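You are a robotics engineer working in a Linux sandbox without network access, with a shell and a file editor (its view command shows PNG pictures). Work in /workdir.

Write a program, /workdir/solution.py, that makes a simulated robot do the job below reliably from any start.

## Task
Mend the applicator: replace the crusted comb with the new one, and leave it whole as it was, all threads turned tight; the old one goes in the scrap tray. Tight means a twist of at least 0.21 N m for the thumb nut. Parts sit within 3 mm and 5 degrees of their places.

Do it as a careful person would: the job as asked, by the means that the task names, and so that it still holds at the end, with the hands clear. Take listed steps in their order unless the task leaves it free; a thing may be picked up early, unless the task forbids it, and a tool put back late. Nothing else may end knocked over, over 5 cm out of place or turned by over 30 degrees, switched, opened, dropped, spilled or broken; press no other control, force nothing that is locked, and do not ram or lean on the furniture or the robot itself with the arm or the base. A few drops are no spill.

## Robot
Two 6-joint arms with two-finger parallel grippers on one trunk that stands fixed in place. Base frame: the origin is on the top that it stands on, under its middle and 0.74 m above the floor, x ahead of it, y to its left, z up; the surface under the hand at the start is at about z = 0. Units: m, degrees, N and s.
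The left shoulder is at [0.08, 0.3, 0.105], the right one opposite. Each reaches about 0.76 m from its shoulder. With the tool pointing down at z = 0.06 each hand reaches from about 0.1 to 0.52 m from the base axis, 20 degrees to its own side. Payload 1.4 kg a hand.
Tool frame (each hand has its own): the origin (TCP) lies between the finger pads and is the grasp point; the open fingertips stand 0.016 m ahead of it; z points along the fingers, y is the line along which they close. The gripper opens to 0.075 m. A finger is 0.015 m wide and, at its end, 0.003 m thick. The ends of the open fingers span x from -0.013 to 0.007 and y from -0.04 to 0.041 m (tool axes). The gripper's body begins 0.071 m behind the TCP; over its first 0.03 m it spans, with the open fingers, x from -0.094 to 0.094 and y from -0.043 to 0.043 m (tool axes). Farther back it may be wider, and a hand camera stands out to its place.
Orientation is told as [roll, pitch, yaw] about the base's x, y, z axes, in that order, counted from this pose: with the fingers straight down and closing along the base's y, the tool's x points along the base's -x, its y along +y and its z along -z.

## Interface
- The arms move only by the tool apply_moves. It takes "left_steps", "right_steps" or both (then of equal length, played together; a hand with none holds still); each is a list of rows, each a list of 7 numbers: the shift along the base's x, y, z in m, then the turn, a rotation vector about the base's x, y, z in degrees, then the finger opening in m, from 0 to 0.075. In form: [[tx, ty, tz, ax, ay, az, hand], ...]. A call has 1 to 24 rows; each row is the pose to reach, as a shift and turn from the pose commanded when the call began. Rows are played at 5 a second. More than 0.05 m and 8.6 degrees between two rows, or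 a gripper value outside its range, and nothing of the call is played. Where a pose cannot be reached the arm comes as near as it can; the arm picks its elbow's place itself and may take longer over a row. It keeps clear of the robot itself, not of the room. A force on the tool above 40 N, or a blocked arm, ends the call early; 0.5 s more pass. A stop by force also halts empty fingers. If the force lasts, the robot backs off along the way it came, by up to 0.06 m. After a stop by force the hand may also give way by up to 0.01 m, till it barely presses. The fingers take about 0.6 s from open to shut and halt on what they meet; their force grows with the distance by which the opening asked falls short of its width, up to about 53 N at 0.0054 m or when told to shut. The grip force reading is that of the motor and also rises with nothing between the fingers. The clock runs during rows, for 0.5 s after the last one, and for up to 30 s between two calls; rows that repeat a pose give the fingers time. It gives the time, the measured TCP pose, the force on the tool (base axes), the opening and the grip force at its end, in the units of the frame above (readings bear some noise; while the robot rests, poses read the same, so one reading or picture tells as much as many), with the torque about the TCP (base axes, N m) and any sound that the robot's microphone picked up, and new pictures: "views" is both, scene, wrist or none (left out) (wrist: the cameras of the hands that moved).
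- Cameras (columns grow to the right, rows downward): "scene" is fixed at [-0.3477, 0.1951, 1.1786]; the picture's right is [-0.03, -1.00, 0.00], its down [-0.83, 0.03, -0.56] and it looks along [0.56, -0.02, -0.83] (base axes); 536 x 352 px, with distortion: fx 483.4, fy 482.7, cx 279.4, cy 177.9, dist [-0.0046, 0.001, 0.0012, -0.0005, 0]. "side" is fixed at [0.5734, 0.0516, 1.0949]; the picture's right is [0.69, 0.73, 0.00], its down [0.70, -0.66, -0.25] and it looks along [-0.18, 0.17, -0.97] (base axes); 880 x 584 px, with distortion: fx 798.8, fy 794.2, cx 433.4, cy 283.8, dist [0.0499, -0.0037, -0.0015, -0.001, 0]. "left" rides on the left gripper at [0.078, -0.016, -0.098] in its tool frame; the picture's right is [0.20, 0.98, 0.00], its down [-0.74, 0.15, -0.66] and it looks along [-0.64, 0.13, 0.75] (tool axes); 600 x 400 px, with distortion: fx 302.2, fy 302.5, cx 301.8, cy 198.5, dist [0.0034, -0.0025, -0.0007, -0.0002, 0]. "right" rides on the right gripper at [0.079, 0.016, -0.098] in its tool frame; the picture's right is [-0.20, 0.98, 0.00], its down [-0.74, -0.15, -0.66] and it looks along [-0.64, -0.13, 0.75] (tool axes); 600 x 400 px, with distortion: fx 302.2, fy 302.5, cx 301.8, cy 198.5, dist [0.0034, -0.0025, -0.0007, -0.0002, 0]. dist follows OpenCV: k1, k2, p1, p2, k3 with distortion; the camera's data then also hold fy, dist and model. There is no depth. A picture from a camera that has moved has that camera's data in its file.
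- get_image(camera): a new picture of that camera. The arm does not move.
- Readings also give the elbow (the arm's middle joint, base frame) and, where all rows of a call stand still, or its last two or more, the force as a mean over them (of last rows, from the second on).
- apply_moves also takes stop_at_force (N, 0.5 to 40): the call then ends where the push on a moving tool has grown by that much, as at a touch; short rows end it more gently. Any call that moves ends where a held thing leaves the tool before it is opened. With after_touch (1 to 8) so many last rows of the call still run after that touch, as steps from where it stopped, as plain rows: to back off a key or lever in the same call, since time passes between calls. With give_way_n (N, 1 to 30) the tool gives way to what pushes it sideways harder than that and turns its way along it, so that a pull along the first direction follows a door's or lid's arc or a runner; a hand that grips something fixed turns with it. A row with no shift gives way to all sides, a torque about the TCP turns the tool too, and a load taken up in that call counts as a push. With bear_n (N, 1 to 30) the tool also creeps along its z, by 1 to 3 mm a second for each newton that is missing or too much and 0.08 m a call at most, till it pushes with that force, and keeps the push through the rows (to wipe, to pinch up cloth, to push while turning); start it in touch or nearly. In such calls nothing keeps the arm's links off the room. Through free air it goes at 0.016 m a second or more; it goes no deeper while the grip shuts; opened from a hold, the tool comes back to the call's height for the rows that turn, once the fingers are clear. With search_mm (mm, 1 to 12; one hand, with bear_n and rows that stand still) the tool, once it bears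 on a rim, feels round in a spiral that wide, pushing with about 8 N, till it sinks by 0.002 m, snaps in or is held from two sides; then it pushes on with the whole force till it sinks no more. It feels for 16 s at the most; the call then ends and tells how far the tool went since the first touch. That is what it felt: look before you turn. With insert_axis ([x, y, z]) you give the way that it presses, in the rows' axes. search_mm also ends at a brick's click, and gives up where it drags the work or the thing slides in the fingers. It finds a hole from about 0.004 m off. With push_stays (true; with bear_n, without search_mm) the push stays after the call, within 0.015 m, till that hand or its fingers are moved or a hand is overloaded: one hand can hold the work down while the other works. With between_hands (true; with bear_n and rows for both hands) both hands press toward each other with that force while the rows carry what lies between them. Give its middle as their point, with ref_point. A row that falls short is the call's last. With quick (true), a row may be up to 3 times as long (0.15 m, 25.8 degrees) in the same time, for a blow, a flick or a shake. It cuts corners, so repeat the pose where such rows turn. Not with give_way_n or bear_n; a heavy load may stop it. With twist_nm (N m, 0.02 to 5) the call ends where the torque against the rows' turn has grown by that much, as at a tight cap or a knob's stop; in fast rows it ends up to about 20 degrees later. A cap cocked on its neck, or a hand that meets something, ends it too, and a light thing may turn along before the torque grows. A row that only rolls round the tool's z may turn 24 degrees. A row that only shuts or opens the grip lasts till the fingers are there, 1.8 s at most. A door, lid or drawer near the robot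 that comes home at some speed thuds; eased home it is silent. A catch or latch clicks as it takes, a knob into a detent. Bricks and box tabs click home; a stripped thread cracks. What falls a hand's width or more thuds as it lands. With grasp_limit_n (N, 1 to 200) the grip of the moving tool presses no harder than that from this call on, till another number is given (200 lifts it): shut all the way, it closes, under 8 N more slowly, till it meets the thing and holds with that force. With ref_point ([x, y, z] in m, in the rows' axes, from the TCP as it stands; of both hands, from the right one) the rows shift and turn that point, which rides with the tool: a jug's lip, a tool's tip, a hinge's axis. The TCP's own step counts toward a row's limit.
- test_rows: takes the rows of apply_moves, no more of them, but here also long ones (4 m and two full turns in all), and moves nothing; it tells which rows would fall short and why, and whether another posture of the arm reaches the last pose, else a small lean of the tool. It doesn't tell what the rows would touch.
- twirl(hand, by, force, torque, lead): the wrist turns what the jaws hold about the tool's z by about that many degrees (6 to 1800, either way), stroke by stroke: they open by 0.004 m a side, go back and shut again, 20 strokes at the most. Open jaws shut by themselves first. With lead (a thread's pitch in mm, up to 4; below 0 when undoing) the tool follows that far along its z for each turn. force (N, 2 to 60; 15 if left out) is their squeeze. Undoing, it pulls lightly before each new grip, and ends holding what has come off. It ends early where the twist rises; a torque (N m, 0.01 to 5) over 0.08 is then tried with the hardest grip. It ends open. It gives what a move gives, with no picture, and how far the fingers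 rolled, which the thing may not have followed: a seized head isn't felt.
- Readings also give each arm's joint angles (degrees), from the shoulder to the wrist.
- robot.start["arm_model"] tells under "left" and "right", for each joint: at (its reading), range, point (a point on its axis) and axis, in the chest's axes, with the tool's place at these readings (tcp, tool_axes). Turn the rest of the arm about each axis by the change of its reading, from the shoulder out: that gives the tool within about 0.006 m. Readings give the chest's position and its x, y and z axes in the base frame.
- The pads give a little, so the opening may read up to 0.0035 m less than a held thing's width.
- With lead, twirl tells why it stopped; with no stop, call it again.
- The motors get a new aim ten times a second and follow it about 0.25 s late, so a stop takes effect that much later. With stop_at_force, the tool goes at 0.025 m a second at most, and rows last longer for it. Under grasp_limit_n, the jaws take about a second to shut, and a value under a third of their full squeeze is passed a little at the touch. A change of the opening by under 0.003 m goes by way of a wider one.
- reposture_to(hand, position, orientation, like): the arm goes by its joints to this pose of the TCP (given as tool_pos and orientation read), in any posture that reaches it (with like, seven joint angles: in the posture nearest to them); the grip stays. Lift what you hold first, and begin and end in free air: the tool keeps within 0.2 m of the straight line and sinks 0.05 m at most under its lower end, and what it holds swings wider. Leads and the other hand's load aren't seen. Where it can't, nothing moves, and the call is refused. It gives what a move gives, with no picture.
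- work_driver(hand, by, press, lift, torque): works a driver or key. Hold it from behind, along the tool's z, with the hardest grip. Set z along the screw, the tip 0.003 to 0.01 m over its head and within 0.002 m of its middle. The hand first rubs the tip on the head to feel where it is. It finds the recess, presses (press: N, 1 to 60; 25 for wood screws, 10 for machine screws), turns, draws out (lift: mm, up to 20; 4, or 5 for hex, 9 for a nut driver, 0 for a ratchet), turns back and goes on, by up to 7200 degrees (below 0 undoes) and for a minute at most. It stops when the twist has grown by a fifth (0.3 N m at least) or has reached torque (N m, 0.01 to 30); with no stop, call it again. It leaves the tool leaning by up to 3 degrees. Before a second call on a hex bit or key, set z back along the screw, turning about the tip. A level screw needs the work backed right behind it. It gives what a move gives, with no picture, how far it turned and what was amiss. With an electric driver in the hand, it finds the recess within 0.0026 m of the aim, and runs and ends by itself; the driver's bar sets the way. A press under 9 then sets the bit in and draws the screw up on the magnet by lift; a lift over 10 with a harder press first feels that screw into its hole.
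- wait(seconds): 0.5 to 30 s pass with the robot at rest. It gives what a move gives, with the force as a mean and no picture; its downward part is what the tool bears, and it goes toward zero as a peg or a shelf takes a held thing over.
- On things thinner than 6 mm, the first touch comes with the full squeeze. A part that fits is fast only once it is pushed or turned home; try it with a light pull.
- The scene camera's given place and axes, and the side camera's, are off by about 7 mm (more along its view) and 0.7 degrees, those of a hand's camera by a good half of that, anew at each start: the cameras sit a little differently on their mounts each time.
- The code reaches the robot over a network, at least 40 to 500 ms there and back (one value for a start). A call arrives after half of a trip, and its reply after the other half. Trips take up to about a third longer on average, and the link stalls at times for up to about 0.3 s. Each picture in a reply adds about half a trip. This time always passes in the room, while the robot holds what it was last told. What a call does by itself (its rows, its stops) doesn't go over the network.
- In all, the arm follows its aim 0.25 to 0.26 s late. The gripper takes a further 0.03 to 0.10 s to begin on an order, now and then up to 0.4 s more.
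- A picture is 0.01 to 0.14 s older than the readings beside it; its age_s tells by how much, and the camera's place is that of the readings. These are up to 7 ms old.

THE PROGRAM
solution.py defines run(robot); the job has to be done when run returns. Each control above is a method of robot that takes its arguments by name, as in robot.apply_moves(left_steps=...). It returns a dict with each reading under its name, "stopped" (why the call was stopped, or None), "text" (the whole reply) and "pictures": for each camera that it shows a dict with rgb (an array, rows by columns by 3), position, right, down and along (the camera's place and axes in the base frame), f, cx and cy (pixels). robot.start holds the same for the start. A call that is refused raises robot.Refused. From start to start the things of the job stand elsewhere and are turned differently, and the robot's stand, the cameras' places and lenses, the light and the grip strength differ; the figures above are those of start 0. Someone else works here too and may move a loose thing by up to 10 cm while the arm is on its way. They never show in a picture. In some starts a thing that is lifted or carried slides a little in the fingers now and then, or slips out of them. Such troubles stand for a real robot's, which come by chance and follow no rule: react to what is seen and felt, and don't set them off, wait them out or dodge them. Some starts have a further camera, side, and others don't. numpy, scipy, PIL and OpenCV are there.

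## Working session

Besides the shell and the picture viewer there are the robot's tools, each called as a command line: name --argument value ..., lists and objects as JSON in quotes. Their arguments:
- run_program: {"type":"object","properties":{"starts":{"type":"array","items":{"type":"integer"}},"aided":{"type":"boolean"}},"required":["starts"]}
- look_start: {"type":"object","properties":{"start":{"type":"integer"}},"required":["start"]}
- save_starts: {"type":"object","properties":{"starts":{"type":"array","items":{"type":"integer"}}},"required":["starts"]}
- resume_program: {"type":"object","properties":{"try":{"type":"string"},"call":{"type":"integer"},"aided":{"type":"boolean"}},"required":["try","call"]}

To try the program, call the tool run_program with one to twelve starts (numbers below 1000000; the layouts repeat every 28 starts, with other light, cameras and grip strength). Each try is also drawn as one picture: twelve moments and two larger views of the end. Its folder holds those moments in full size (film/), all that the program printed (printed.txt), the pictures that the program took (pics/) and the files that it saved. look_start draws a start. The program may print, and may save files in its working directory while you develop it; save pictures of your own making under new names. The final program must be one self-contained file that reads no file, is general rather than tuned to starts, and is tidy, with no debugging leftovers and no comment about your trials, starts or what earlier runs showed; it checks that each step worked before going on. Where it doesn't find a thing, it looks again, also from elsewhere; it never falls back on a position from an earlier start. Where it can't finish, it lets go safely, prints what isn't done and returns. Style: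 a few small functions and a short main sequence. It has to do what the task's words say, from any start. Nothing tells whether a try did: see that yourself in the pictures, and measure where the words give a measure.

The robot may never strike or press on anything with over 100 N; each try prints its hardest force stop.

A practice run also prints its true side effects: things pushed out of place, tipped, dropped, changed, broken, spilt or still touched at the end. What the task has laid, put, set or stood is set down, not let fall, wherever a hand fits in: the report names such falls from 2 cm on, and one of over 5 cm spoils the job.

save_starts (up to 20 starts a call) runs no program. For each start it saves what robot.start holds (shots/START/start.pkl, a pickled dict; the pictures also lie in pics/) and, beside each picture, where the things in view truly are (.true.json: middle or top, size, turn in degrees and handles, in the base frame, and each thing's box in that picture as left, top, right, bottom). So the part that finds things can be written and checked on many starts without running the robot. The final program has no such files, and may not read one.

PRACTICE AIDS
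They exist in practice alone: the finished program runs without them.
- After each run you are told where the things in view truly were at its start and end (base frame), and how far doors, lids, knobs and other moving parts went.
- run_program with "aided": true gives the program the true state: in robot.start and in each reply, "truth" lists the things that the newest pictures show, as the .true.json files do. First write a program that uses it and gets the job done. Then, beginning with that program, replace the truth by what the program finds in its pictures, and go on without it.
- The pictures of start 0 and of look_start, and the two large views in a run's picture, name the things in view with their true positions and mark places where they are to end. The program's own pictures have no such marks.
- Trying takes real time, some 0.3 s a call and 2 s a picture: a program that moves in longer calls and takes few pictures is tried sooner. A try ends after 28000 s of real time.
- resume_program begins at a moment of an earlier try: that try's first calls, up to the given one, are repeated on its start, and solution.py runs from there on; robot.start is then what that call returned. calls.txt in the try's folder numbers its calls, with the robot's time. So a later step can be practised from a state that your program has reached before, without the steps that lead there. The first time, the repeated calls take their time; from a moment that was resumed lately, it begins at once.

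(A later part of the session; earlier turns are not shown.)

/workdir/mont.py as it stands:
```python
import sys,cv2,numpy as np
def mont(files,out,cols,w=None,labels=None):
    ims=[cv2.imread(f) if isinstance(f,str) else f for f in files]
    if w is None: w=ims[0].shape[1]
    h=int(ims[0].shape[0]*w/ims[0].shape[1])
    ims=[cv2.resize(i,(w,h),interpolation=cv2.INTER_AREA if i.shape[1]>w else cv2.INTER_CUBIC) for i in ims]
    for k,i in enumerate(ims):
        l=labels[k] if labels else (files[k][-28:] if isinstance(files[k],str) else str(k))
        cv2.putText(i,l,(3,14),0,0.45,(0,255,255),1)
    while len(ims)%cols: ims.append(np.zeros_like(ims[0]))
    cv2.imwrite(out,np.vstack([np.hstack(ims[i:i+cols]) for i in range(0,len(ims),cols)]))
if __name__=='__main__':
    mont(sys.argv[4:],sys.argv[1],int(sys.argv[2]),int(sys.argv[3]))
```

View /workdir/tmp/m1.png

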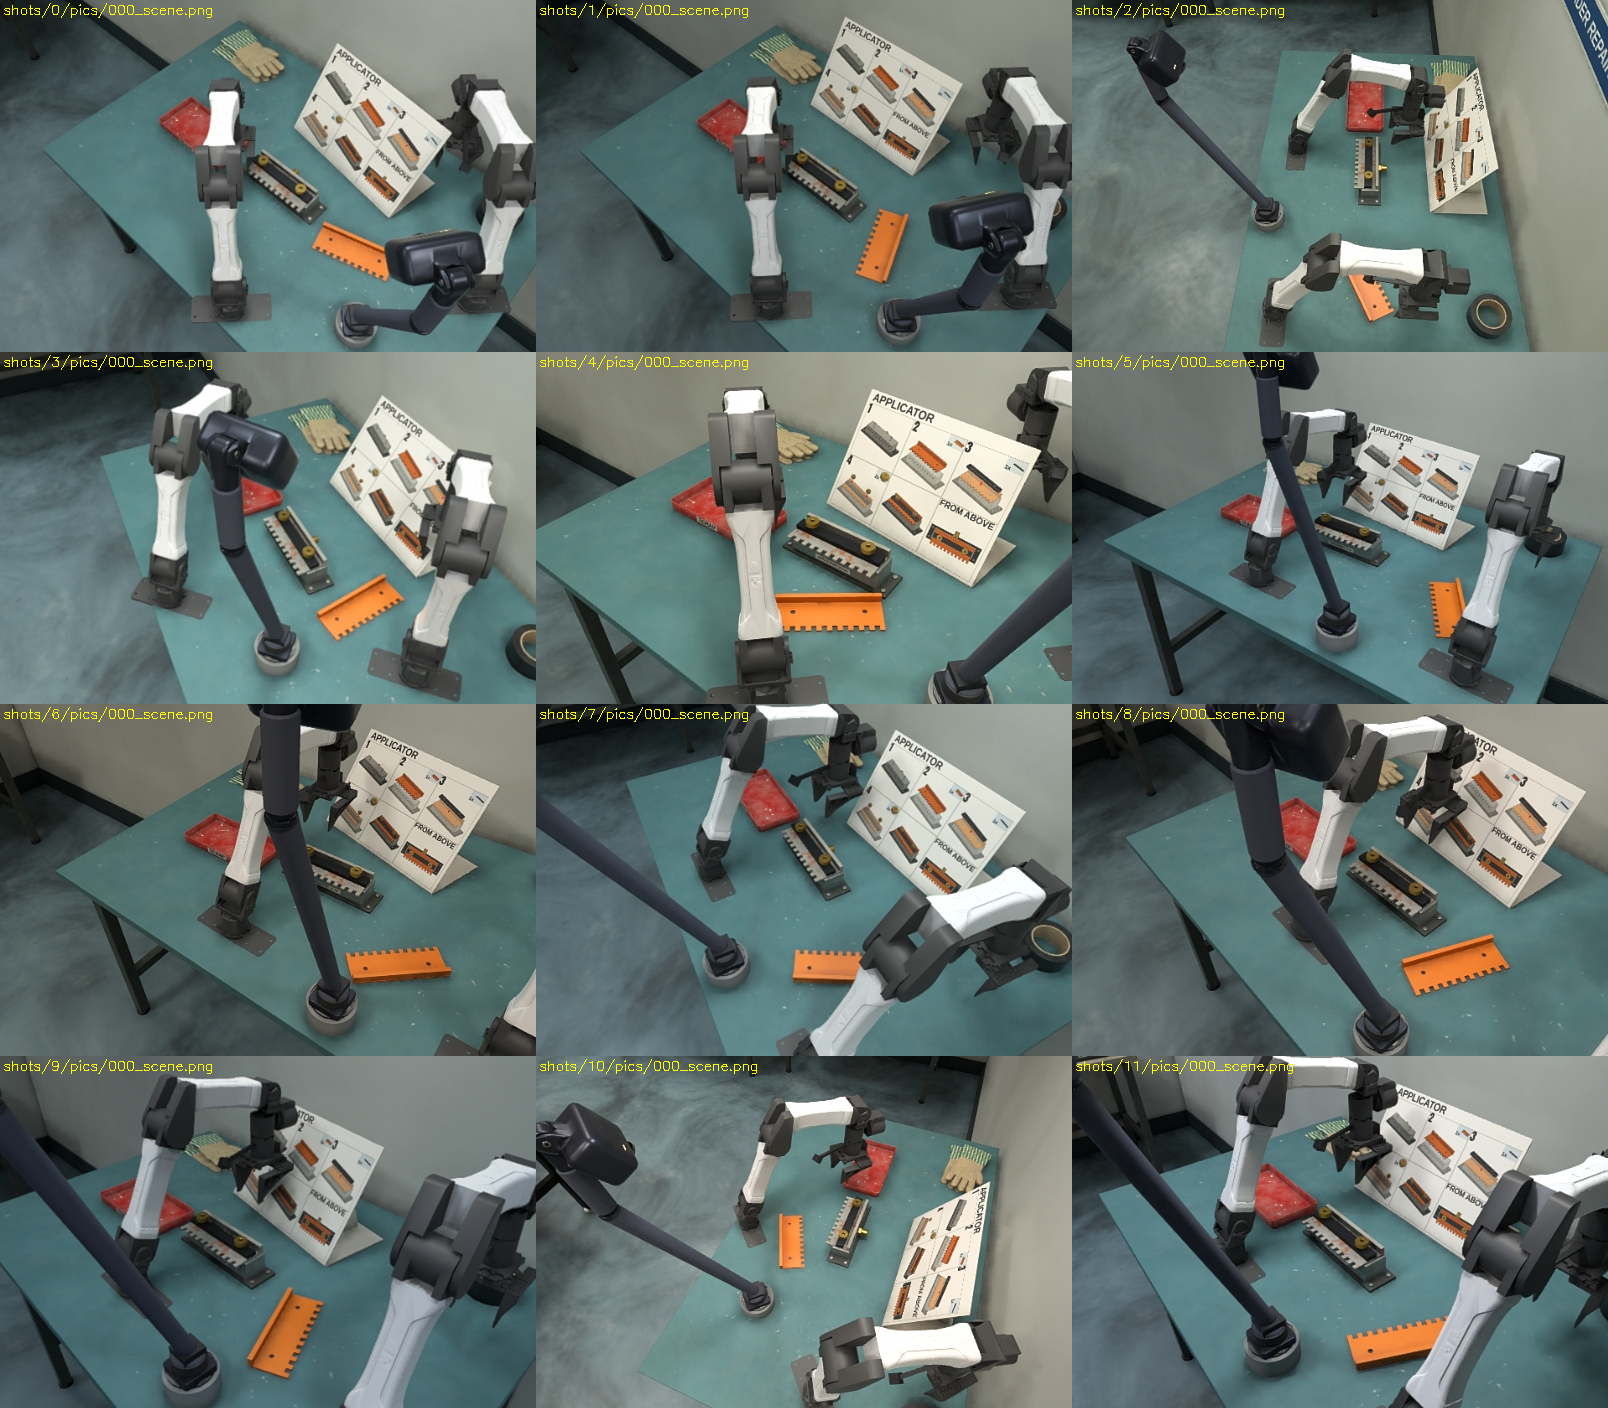

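```bash
cd /workdir; python3 mont.py tmp/m1.png 3 600 $(for i in 1 2 3 4 5 6 7 8 9 10 11 14; do echo shots/$i/pics/000_side.png; done); python3 -c "
import cv2
a=cv2.imread('shots/4/pics/000_scene.png')[30:290,220:520]
b=cv2.imread('shots/0/pics/000_side.png')[260:584,100:540]
a=cv2.resize(a,None,fx=3,fy=3,interpolation=cv2.INTER_CUBIC);b=cv2.resize(b,None,fx=3,fy=3,interpolation=cv2.INTER_CUBIC)
cv2.imwrite('tmp/a.png',a);cv2.imwrite('tmp/b.png',b)"
```

```text
(no output)
```

View /workdir/tmp/m1.png

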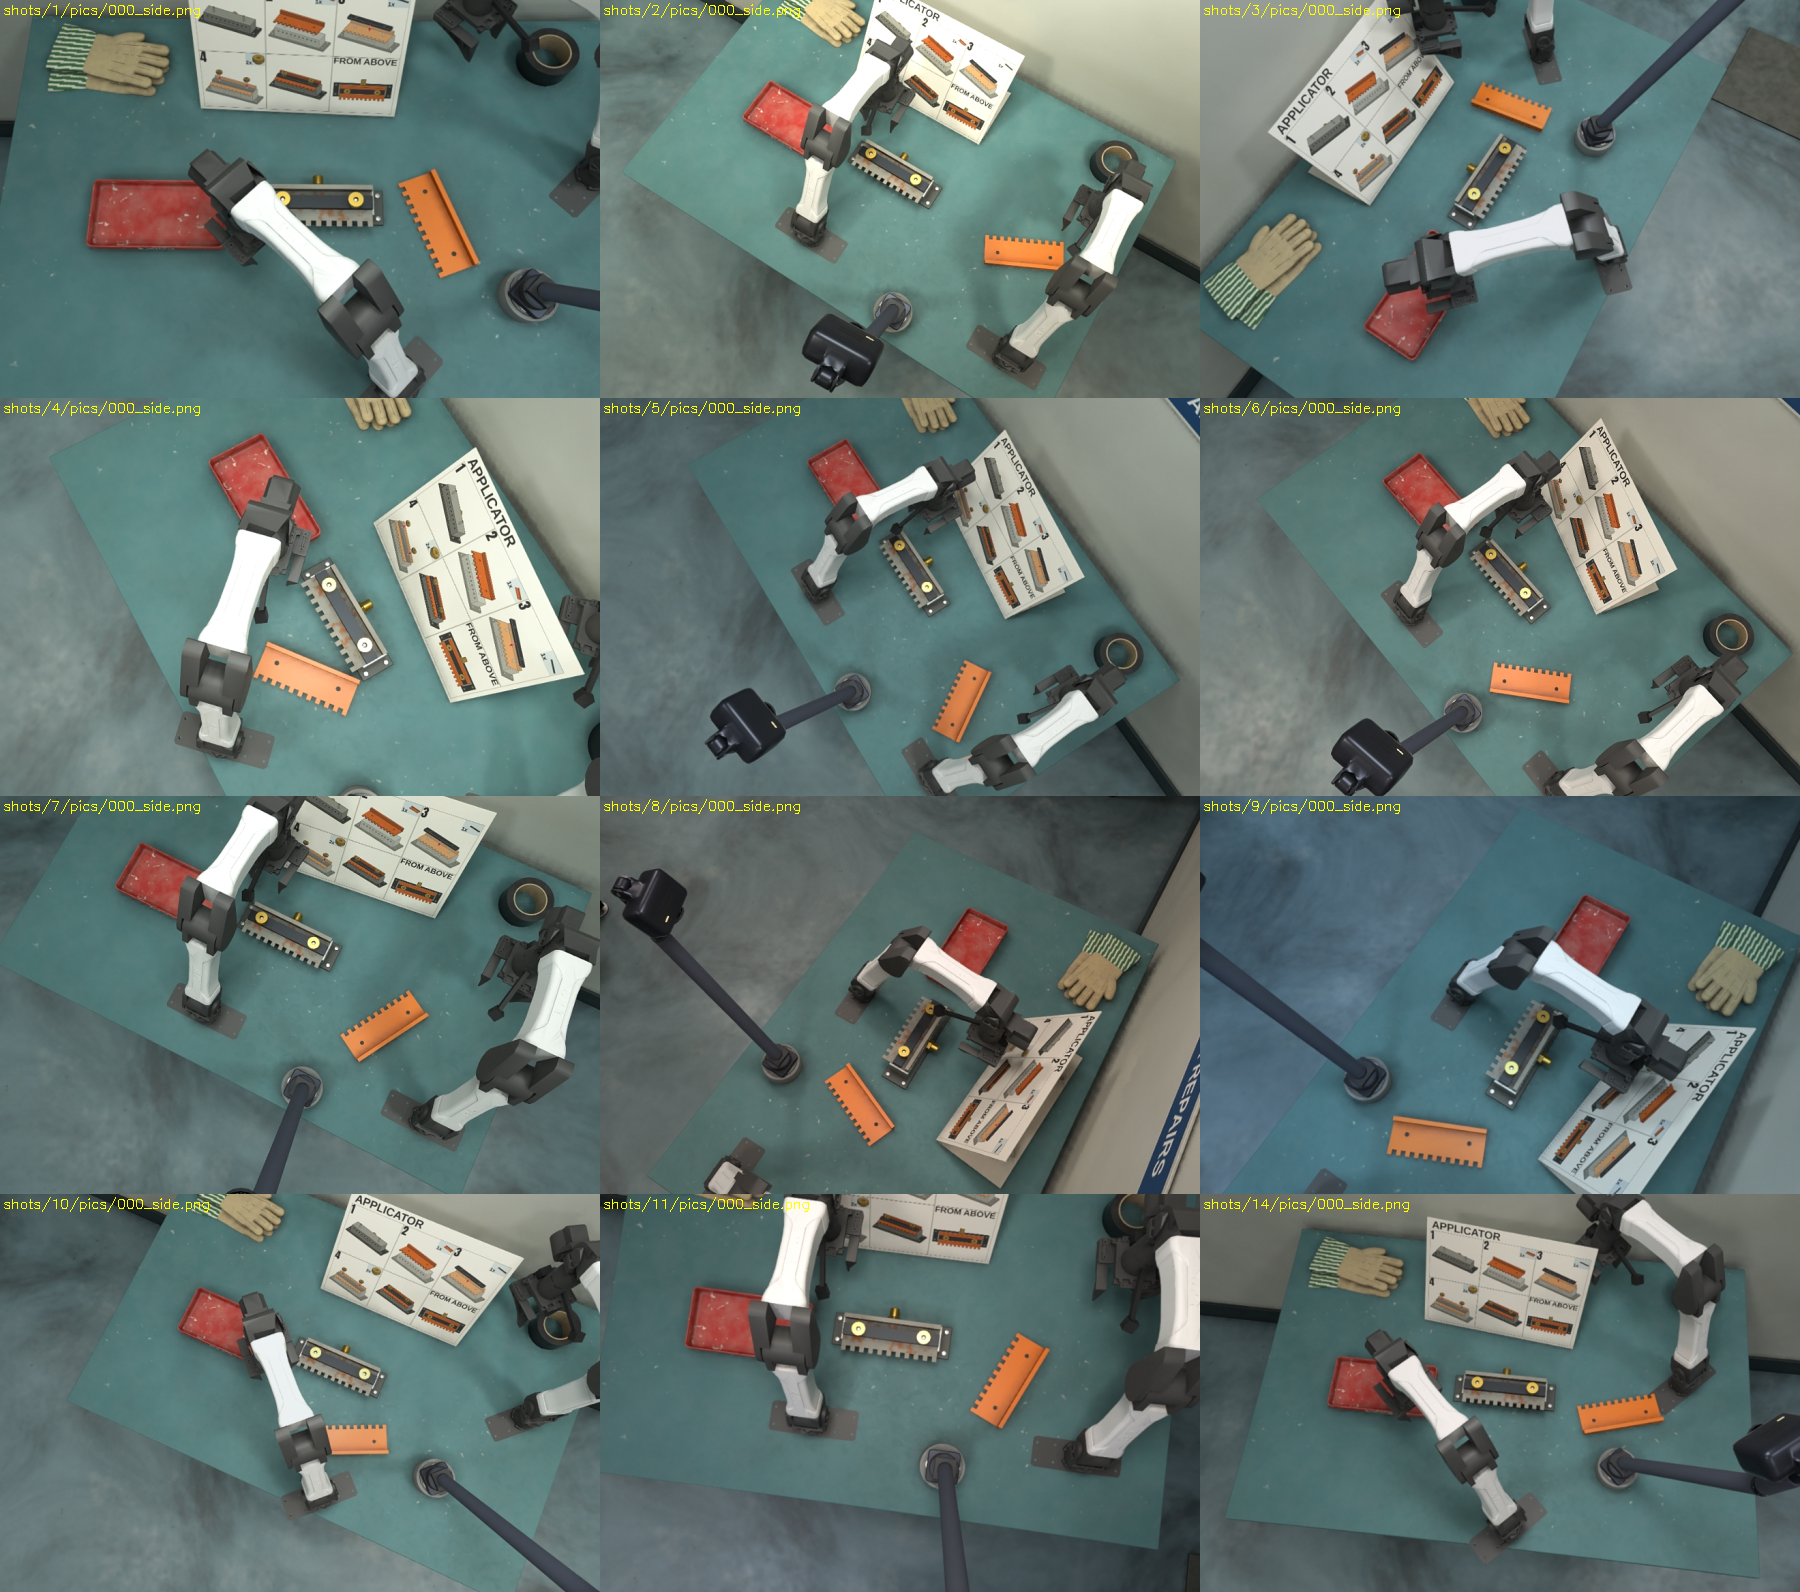

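View /workdir/tmp/b.png

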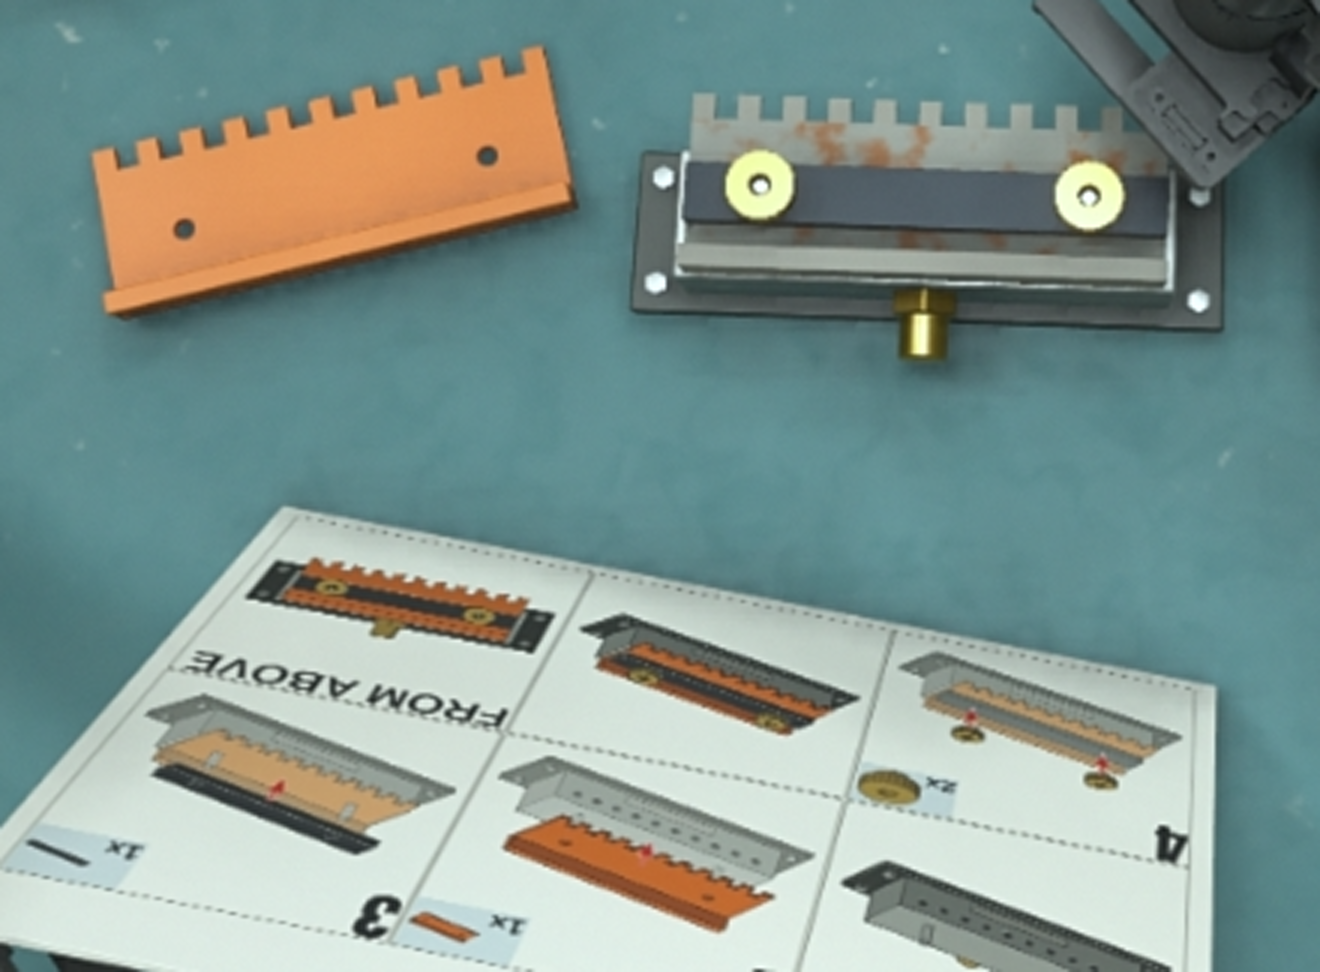

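```bash
cd /workdir; mkdir -p dev; cat > dev/base0.py <<'E'
import numpy as np, pickle, time
from scipy.spatial.transform import Rotation as Rot
DOWN=np.diag([-1.,1,-1])
LOG=[]
def rz(d): return Rot.from_euler('z',d,degrees=True).as_matrix()
def rv(v): return Rot.from_rotvec(v,degrees=True).as_matrix()
class Arm:
    def __init__(s,robot,hand):
        s.r=robot; s.h=hand; s.last=robot.start; s.grip=robot.start[hand+'_opening']
        s.grip=min(0.075,s.grip)
    def note(s,tag,rep,quiet=False):
        s.last=rep; LOG.append((tag,s.h,rep))
        h=s.h
        if not quiet: print(len(LOG)-1,tag,'t',rep['t'],rep[h+'_tool_pos'],rep[h+'_orientation'],'F',rep[h+'_force'],'M',rep[h+'_moment'],rep[h+'_opening'],rep[h+'_finger_force'],rep['stopped'])
        return rep
    @property
    def p(s): return np.array(s.last[s.h+'_tool_pos'])
    @property
    def R(s): return Rot.from_euler('xyz',s.last[s.h+'_orientation'],degrees=True).as_matrix()@DOWN
    def step(s,d,w=(0,0,0),grip=None,speed=0.03,hold=0,tag='step',**kw):
        d=np.array(d,float); w=np.array(w,float)
        if grip is not None: s.grip=grip
        n=int(max(1,np.ceil(np.linalg.norm(d)/speed),np.ceil(np.linalg.norm(w)/8)))
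        rows=[[*map(float,d*k/n),*map(float,w*k/n),s.grip] for k in range(1,n+1)]
        rows+=[rows[-1]]*hold
        return s.note(tag,s.r.apply_moves(**{s.h+'_steps':rows},**kw))
    def go(s,p,R=None,n=1,**kw):
        for i in range(n):
            w=np.zeros(3) if R is None else Rot.from_matrix(R@s.R.T).as_rotvec(degrees=True)
            rep=s.step(np.array(p)-s.p,w,tag='go',**kw)
        return rep
    def pic(s,cam=None):
        rep=s.r.get_image(camera=cam or s.h); LOG.append(('pic',cam or s.h,{**s.last,**rep})); print(len(LOG)-1,'pic',cam or s.h); return rep
def save():
    pickle.dump(LOG,open('log.pkl','wb'))
def run(robot):
    try: main(robot)
    finally: save()
E
cat > dev/e1.py <<'E'
def main(robot):
    import os
    print(os.getcwd(), [a for a in dir(robot) if not a.startswith('_')])
    L=Arm(robot,'left')
    T={t['name']:t for t in robot.start['truth']}
    c=np.array(T['clamp bar']['centre']); c[2]=0; yaw=T['clamp bar']['yaw']; A=rz(yaw)
    L.step([0,0,0]); 
    L.step([0,0,0.02])
    rep=L.pic(); print(rep.keys(), rep['text'])
    for (x,y,z,ty) in [(-0.07,0,0.14,90),(0,0,0.14,90),(0.07,0,0.14,90),(0.07,0,0.14,135),(0.07,0,0.14,45),(0.07,0,0.14,0),(0,0,0.14,0),(-0.07,0,0.14,15),(-0.07,0,0.14,90),(-0.07,0,0.14,180),(0,0,0.14,180),(0.07,0,0.14,180),(0.07,0,0.12,90)]:
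        p=c+A@[x,y,z]; print('target',p.round(4),yaw+ty)
        L.go(p,rz(yaw+ty)@DOWN,n=3)
        print(L.last['left_joint angles'])
        L.pic()
    L.pic('side')
E
cat dev/base0.py dev/e1.py > solution.py
```

```text
(no output)
```

run_program --starts '[0]' --aided true

```text
start 0: the program ran to its end; ended at 47 s after 56 calls; force stops 0; side effects: none; picture: runs/003_start0/film.png
truly, at the start (base frame, m): new comb middle [0.201, -0.023, 0.011], turned -119.0 degrees; clamp bar middle [0.403, 0.163, 0.066], turned -135.0 degrees; thumb nut middle [0.453, 0.212, 0.081], turned -135.0 degrees; thumb nut middle [0.354, 0.113, 0.081], turned -135.0 degrees; crusted comb middle [0.399, 0.167, 0.066], turned -135.0 degrees; comb scrap top [0.619, 0.4, 0.004], turned -135.0 degrees; duct tape middle [0.297, -0.438, 0.024], turned -135.0 degrees; applicator leaflet middle [0.527, -0.087, 0.133], turned -144.0 degrees; scrap tray middle [0.619, 0.4, 0.015], turned -135.0 degrees
truly, at the end (base frame, m): new comb middle [0.201, -0.023, 0.011], turned -119.0 degrees; clamp bar middle [0.403, 0.163, 0.066], turned -135.0 degrees; thumb nut middle [0.453, 0.212, 0.081], turned -135.0 degrees; thumb nut middle [0.354, 0.113, 0.081], turned -135.0 degrees; crusted comb middle [0.399, 0.167, 0.066], turned -135.0 degrees; comb scrap top [0.619, 0.4, 0.004], turned -135.0 degrees; duct tape middle [0.297, -0.438, 0.024], turned -135.0 degrees; applicator leaflet middle [0.527, -0.087, 0.133], turned -144.0 degrees; scrap tray middle [0.619, 0.4, 0.015], turned -135.0 degrees
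2.5, -4.0] M [-0.01, -0.08, -0.08] 0.0747 0.1 None
32 go t 27.3 [0.4534, 0.2123, 0.1404] [0.1, 0.0, -119.9] F [-3.5, 1.4, -0.5] M [-0.01, -0.03, -0.04] 0.0747 0.1 None
33 go t 28.1 [0.4531, 0.2119, 0.1406] [0.1, 0.1, -120.0] F [1.4, -0.8, 0.4] M [0.01, 0.0, 0.0] 0.0747 0.2 None
[18.8, 27.8, 0.0, 66.3, 85.8, 90.0, -101.2]
34 pic left
target [0.4525 0.2125 0.14  ] -45.0
35 go t 29.6 [0.4499, 0.2132, 0.1385] [0.2, -0.3, -93.8] F [-5.5, 1.4, -2.5] M [-0.01, -0.07, -0.05] 0.0747 0.0 None
36 go t 30.6 [0.4486, 0.2127, 0.1361] [0.4, -0.3, -83.7] F [-8.7, 2.0, -3.8] M [-0.03, -0.07, 0.01] 0.0747 0.1 None
37 go t 31.6 [0.4485, 0.2134, 0.1353] [0.8, -0.6, -75.9] F [-5.1, 1.6, -1.8] M [0.0, -0.02, -0.09] 0.0747 0.0 None
[17.9, 34.4, 0.0, 57.2, 87.4, 89.9, -58.0]
38 pic left
target [0.4525 0.2125 0.14  ] 45.0
39 go t 32.7 [0.4477, 0.2133, 0.1338] [0.9, -0.9, -64.6] F [-2.9, 0.9, -1.4] M [0.0, -0.03, -0.04] 0.0747 0.0 None
40 go t 33.8 [0.4466, 0.2134, 0.1326] [0.9, -1.3, -56.7] F [-1.3, 0.6, -1.0] M [0.01, -0.02, 0.0] 0.0747 0.1 None
41 go t 34.8 [0.4475, 0.2133, 0.1313] [1.0, -1.6, -49.2] F [-2.4, 1.3, -1.3] M [-0.06, -0.04, 0.0] 0.0747 0.1 None
[16.0, 37.2, 0.0, 53.4, 87.5, 89.9, -33.1]
42 pic left
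target [0.403 0.163 0.14 ] 45.0
43 go t 37.9 [0.4028, 0.1653, 0.1382] [0.6, 0.6, 45.8] F [-5.4, 1.6, -3.1] M [0.04, -0.07, -0.08] 0.0747 0.1 None
44 go t 38.7 [0.404, 0.1625, 0.1397] [-0.2, 0.1, 45.0] F [4.4, -1.3, 1.5] M [0.06, 0.08, 0.01] 0.0747 0.0 None
45 go t 39.4 [0.4036, 0.1625, 0.1395] [-0.1, 0.1, 45.0] F [1.2, 0.0, -0.6] M [0.0, 0.0, 0.0] 0.0747 0.1 None
[15.8, 27.1, 0.0, 67.6, 85.3, 89.9, 60.8]
46 pic left
target [0.3535 0.1135 0.14  ] 45.0
47 go t 40.7 [0.3524, 0.1128, 0.1415] [0.0, -0.2, 44.7] F [5.4, -1.1, 1.0] M [0.01, 0.05, -0.05] 0.0747 0.1 None
48 go t 41.5 [0.3528, 0.1132, 0.1401] [0.1, -0.1, 45.0] F [2.3, -0.1, 0.1] M [0.02, 0.04, 0.0] 0.0747 0.0 None
49 go t 42.3 [0.3538, 0.1131, 0.1393] [-0.1, 0.0, 45.0] F [1.9, -1.3, 1.1] M [0.0, 0.04, 0.05] 0.0747 0.1 None
[25.6, 19.7, 0.0, 78.1, 82.1, 90.0, 70.6]
50 pic left
target [0.3535 0.1135 0.12  ] -45.0
51 go t 45.4 [0.3528, 0.116, 0.1208] [-0.2, 0.2, -44.8] F [-2.7, 1.3, -3.4] M [-0.04, -0.08, 0.05] 0.0747 0.1 None
52 go t 46.2 [0.3533, 0.1145, 0.1191] [0.0, -0.1, -44.9] F [-5.4, 3.9, -3.3] M [-0.01, -0.03, 0.0] 0.0747 0.1 None
53 go t 47.0 [0.3538, 0.1127, 0.1217] [0.1, -0.4, -45.2] F [-2.9, 1.2, -1.3] M [0.01, -0.05, 0.03] 0.0747 0.0 None
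[33.9, 26.6, 0.0, 72.3, 80.7, 90.0, -11.2]
54 pic left
55 pic side
```

```bash
cd /workdir; ls -R runs/003_start0 | head -70; head -c 6000 runs/003_start0/printed.txt; cat runs/003_start0/calls.txt | head -8
```

```text
runs/003_start0:
calls.txt
film
film.png
log.pkl
pics
printed.txt
solution.py

runs/003_start0/film:
00_0s.png
01_6s.png
02_13s.png
03_13s.png
04_18s.png
05_24s.png
06_30s.png
07_35s.png
08_41s.png
09_41s.png
10_46s.png
11_47s.png

runs/003_start0/pics:
000_left.json
000_left.png
000_right.json
000_right.png
000_scene.json
000_scene.png
000_side.json
000_side.png
003_left.json
003_left.png
007_left.json
007_left.png
012_left.json
012_left.png
016_left.json
016_left.png
021_left.json
021_left.png
026_left.json
026_left.png
030_left.json
030_left.png
035_left.json
035_left.png
039_left.json
039_left.png
044_left.json
044_left.png
049_left.json
049_left.png
053_left.json
053_left.png
058_left.json
058_left.png
063_left.json
063_left.png
064_side.json
064_side.png
/workdir/runs/003_start0 ['Refused', 'start']
0 step t 0.8 [0.3985, 0.2964, 0.1223] [-0.3, 0.9, 0.0] F [-0.3, -0.9, -0.4] M [0.0, -0.02, 0.01] 0.0747 0.0 None
1 step t 1.6 [0.3976, 0.2969, 0.1433] [-0.3, 0.6, 0.1] F [-4.0, -0.1, -3.1] M [0.0, -0.08, 0.01] 0.0747 0.1 None
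2 pic left
dict_keys(['stopped', 'text', 'taken', 'truth', 'pictures']) taken
target [0.4525 0.2125 0.14  ] -45.0
3 go t 2.9 [0.4193, 0.2628, 0.1395] [-0.4, -0.2, -18.1] F [-3.3, 0.2, -1.4] M [0.02, -0.04, 0.01] 0.0747 0.0 None
4 go t 3.9 [0.4276, 0.2507, 0.1376] [-0.1, -0.5, -25.1] F [2.5, 0.0, 1.4] M [0.01, 0.03, 0.01] 0.0747 0.0 None
5 go t 4.7 [0.4299, 0.2446, 0.1364] [0.2, -0.6, -28.6] F [5.6, -0.7, 1.7] M [0.07, 0.06, 0.06] 0.0747 0.0 None
[10.6, 33.7, 0.0, 58.0, 87.7, 90.0, -18.0]
6 pic left
target [0.403 0.163 0.14 ] -45.0
7 go t 6.0 [0.4024, 0.162, 0.1359] [-0.1, 0.1, -44.8] F [3.1, -0.6, 1.0] M [-0.02, 0.04, 0.01] 0.0747 0.1 None
8 go t 7.0 [0.4021, 0.1618, 0.1358] [-0.1, 0.1, -44.8] F [0.8, -0.9, 0.9] M [-0.03, -0.01, 0.02] 0.0747 0.3 None
9 go t 7.8 [0.4018, 0.163, 0.1368] [-0.2, 0.2, -45.1] F [-0.8, -0.4, -0.2] M [0.01, 0.0, 0.0] 0.0747 0.1 None
[24.2, 32.7, 0.0, 59.6, 87.9, 89.9, -20.9]
10 pic left
target [0.3535 0.1135 0.14  ] -45.0
11 go t 9.1 [0.3535, 0.1136, 0.1443] [-0.2, 0.2, -45.4] F [1.7, -1.1, 0.0] M [-0.04, 0.0, -0.04] 0.0747 0.0 None
12 go t 9.9 [0.3544, 0.1131, 0.1395] [0.1, -0.1, -45.0] F [2.0, -3.1, 0.6] M [0.01, 0.05, -0.03] 0.0747 0.1 None
13 go t 10.7 [0.3529, 0.1141, 0.1412] [0.1, -0.2, -45.0] F [1.7, 0.1, 0.2] M [-0.02, 0.06, -0.01] 0.0747 0.0 None
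[33.8, 27.1, 0.0, 67.2, 85.5, 90.0, -11.2]
14 pic left
target [0.3535 0.1135 0.14  ] 0.0
15 go t 12.6 [0.3539, 0.1127, 0.1387] [0.6, 0.1, 0.0] F [1.6, -1.2, 1.4] M [-0.02, 0.05, -0.04] 0.0747 0.1 None
16 go t 13.3 [0.3526, 0.1139, 0.1393] [0.4, 0.0, -0.2] F [-2.1, 0.3, 0.3] M [-0.01, -0.04, 0.01] 0.0747 0.1 None
17 go t 14.1 [0.3533, 0.1144, 0.1403] [-0.1, -0.1, 0.2] F [0.9, -0.5, 0.8] M [0.0, 0.01, 0.04] 0.0747 0.0 None
[28.8, 25.8, 0.0, 69.4, 84.7, 89.9, 29.0]
18 pic left
target [0.3535 0.1135 0.14  ] -90.0
19 go t 17.2 [0.3548, 0.1131, 0.1405] [-0.9, 0.0, -89.5] F [2.1, -2.0, 1.0] M [-0.01, 0.01, 0.04] 0.0747 0.1 None
20 go t 18.0 [0.3523, 0.1131, 0.14] [-0.4, 0.1, -90.2] F [1.9, -0.9, 0.7] M [0.03, 0.03, 0.02] 0.0747 0.1 None
21 go t 18.8 [0.3531, 0.1136, 0.1398] [0.1, -0.3, -90.0] F [0.0, 0.0, -0.7] M [-0.02, 0.01, 0.0] 0.0747 0.2 None
[38.1, 22.6, 0.0, 74.0, 83.1, 89.8, -52.0]
22 pic left
target [0.3535 0.1135 0.14  ] -135.0
23 go t 20.6 [0.355, 0.1139, 0.1394] [0.2, -0.2, -134.9] F [1.4, -0.7, 0.3] M [0.0, 0.0, 0.06] 0.0747 0.0 None
24 go t 21.4 [0.3541, 0.1139, 0.1403] [0.2, 0.0, -135.2] F [0.6, -0.9, 0.8] M [0.01, 0.05, 0.03] 0.0747 0.1 None
25 go t 22.2 [0.3527, 0.1119, 0.1402] [0.2, 0.0, -135.4] F [0.4, 0.0, 1.3] M [0.01, 0.03, -0.05] 0.0747 0.1 None
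[39.9, 15.0, 0.0, 84.0, 80.7, 90.0, -95.5]
26 pic left
target [0.403 0.163 0.14 ] -135.0
27 go t 23.5 [0.4032, 0.1647, 0.1429] [0.5, 0.2, -134.9] F [-5.4, 1.5, -2.6] M [-0.01, -0.06, 0.07] 0.0747 0.0 None
28 go t 24.3 [0.4036, 0.1632, 0.1406] [-0.3, 0.0, -134.9] F [-0.7, 0.2, 0.5] M [0.03, -0.02, -0.02] 0.0747 0.1 None
29 go t 25.1 [0.4028, 0.1629, 0.1377] [-0.5, 0.0, -135.0] F [-0.1, -0.5, 1.5] M [0.05, -0.01, -0.01] 0.0747 0.1 None
[28.4, 18.8, 0.0, 79.7, 81.9, 90.1, -106.6]
30 pic left
target [0.4525 0.2125 0.14  ] -120.0
31 go t 26.6 [0.4512, 0.2116, 0.1414] [0.7, 0.0, -120.1] F [-7.5, 2.5, -4.0] M [-0.01, -0.08, -0.08] 0.0747 0.1 None
32 go t 27.3 [0.4534, 0.2123, 0.1404] [0.1, 0.0, -119.9] F [-3.5, 1.4, -0.5] M [-0.01, -0.03, -0.04] 0.0747 0.1 None
33 go t 28.1 [0.4531, 0.2119, 0.1406] [0.1, 0.1, -120.0] F [1.4, -0.8, 0.4] M [0.01, 0.0, 0.0] 0.0747 0.2 None
[18.8, 27.8, 0.0, 66.3, 85.8, 90.0, -101.2]
34 pic left
target [0.4525 0.2125 0.14  ] -45.0
35 go t 29.6 [0.4499, 0.2132, 0.1385] [0.2, -0.3, -93.8] F [-5.5, 1.4, -2.5] M [-0.01, -0.07, -0.05] 0.0747 0.0 None
36 go t 30.6 [0.4486, 0.2127, 0.1361] [0.4, -0.3, -83.7] F [-8.7, 2.0, -3.8] M [-0.03, -0.07, 0.01] 0.0747 0.1 None
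37 go t 31.6 [0.4485, 0.2134, 0.1353] [0.8, -0.6, -75.9] F [-5.1, 1.6, -1.8] M [0.0, -0.02, -0.09] 0.0747 0.0 None
[17.9, 34.4, 0.0, 57.2, 87.4, 89.9, -58.0]
38 pic left
target [0.4525 0.2125 0.14  ] 45.0
39 go t 32.7 [0.4477, 0.2133, 0.1338] [0.9, -0.9, -64.6] F [-2.9, 0.9, -1.4] M [0.0, -0.03, -0.04] 0.0747 0.0 None
40 go t 33.8 [0.4466, 0.2134, 0.1326] [0.9, -1.3, -56.7] F [-1.3, 0.6, -1.0] M [0.01, -0.02, 0.0] 0.0747 0.1 None
41 go t 34.8 [0.4475, 0.2133, 0.1313] [1.0, -1.6, -49.2] F [-2.4, 1.3, -1.3] M [-0.06, -0.04, 0.0] 0.0747 0.1 None
[16.0, 37.2, 0.0, 53.4, 87.5, 89.9, -33.1]
42 pic left
target [0.403 0.163 0.14 ] 45.0
43 go t 37.9 [0.4028, 0.1653, 0.1382] [0.6, 0.6, 45.8] F [-5.4, 1.6, -3.1] M [0.04, -0.07, -0.08] 0.0747 0.1 None
44 go t 38.7 [0.404, 0.1625, 0.1397] [-0.2, 0.1, 45.0] F [4.4, -1.3, 1.5] M [0.06, 0.08, 0.01] 0.0747 0.0 None
45 go t 39.4 [0.4036, 0.1625, 0.1395] [-0.1, 0.1, 45.0] F [1.2, 0.0, -0.6] M [0.0, 0.0, 0.0] 0.0747 0.1 None
[15.8, 27.1, 0.0, 67.6, 85.3, 89.9, 60.8]
46 pic left
target [0.3535 0.1135 0.14  ] 45.0
47 go t 40.7 [0.3524, 0.1128, 0.1415] [0.0, -0.2, 44.7] F [5.4, -1.1, 1.0] M [0.01, 0.05, -0.05] 0.0747 0.1 None
48 go t 41.5 [0.3528, 0.1132, 0.1401] [0.1, -0.1, 45.0] F [2.3, -0.1, 0.1] M [0.02, 0.04, 0.0] 0.0747 0.0 None
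49 go t 42.3 [0.3538, 0.1131, 0.1393] [-0.1, 0.0, 45.0] F [1.9, -1.3, 1.1] M [0.0, 0.04, 0.05] 0.0747 0.1 None
[25.6, 19.7, 0.0, 78.1, 82.1, 90.0, 70.6]
50 pic left
target [0.3535 0.1135 0.12  ] -45.0
51 go t 45.4 [0.3528, 0.116, 0.1208] [-0.2, 0.2, -44.8] F [-2.7, 1.3, -3.4] M [-0.04, -0.08, 0.05] 0.0747 0.1 None
52 go t 46.2 [0.3533, 0.1145, 0.1191] [0.0, -0.1, -44.9] F [-5.4, 3.9, -3.3] M [-0.01, -0.03, 0.0] 0.0747 0.1 None
53 go t 47.0 [0.3538, 0.1127, 0.1217] [0.1, -0.4, -45.2] F [-2.9, 1.2, -1.3] M [0.01, -0.05, 0.03] 0.0747 0.0 None
[33.9, 26.6, 0.0, 72.3, 80.7, 90.0, -11.2]
54 pic left
55 pic side
1 0.8 s apply_moves
2 1.6 s apply_moves
3 1.6 s get_image
4 2.9 s apply_moves
5 3.9 s apply_moves
6 4.7 s apply_moves
7 4.8 s get_image
8 6.0 s apply_moves
```

```bash
cd /workdir; python3 mont.py tmp/m1.png 3 600 $(ls runs/003_start0/pics/*left.png | tail -13 | grep -v 049)
```

```text
(no output)
```

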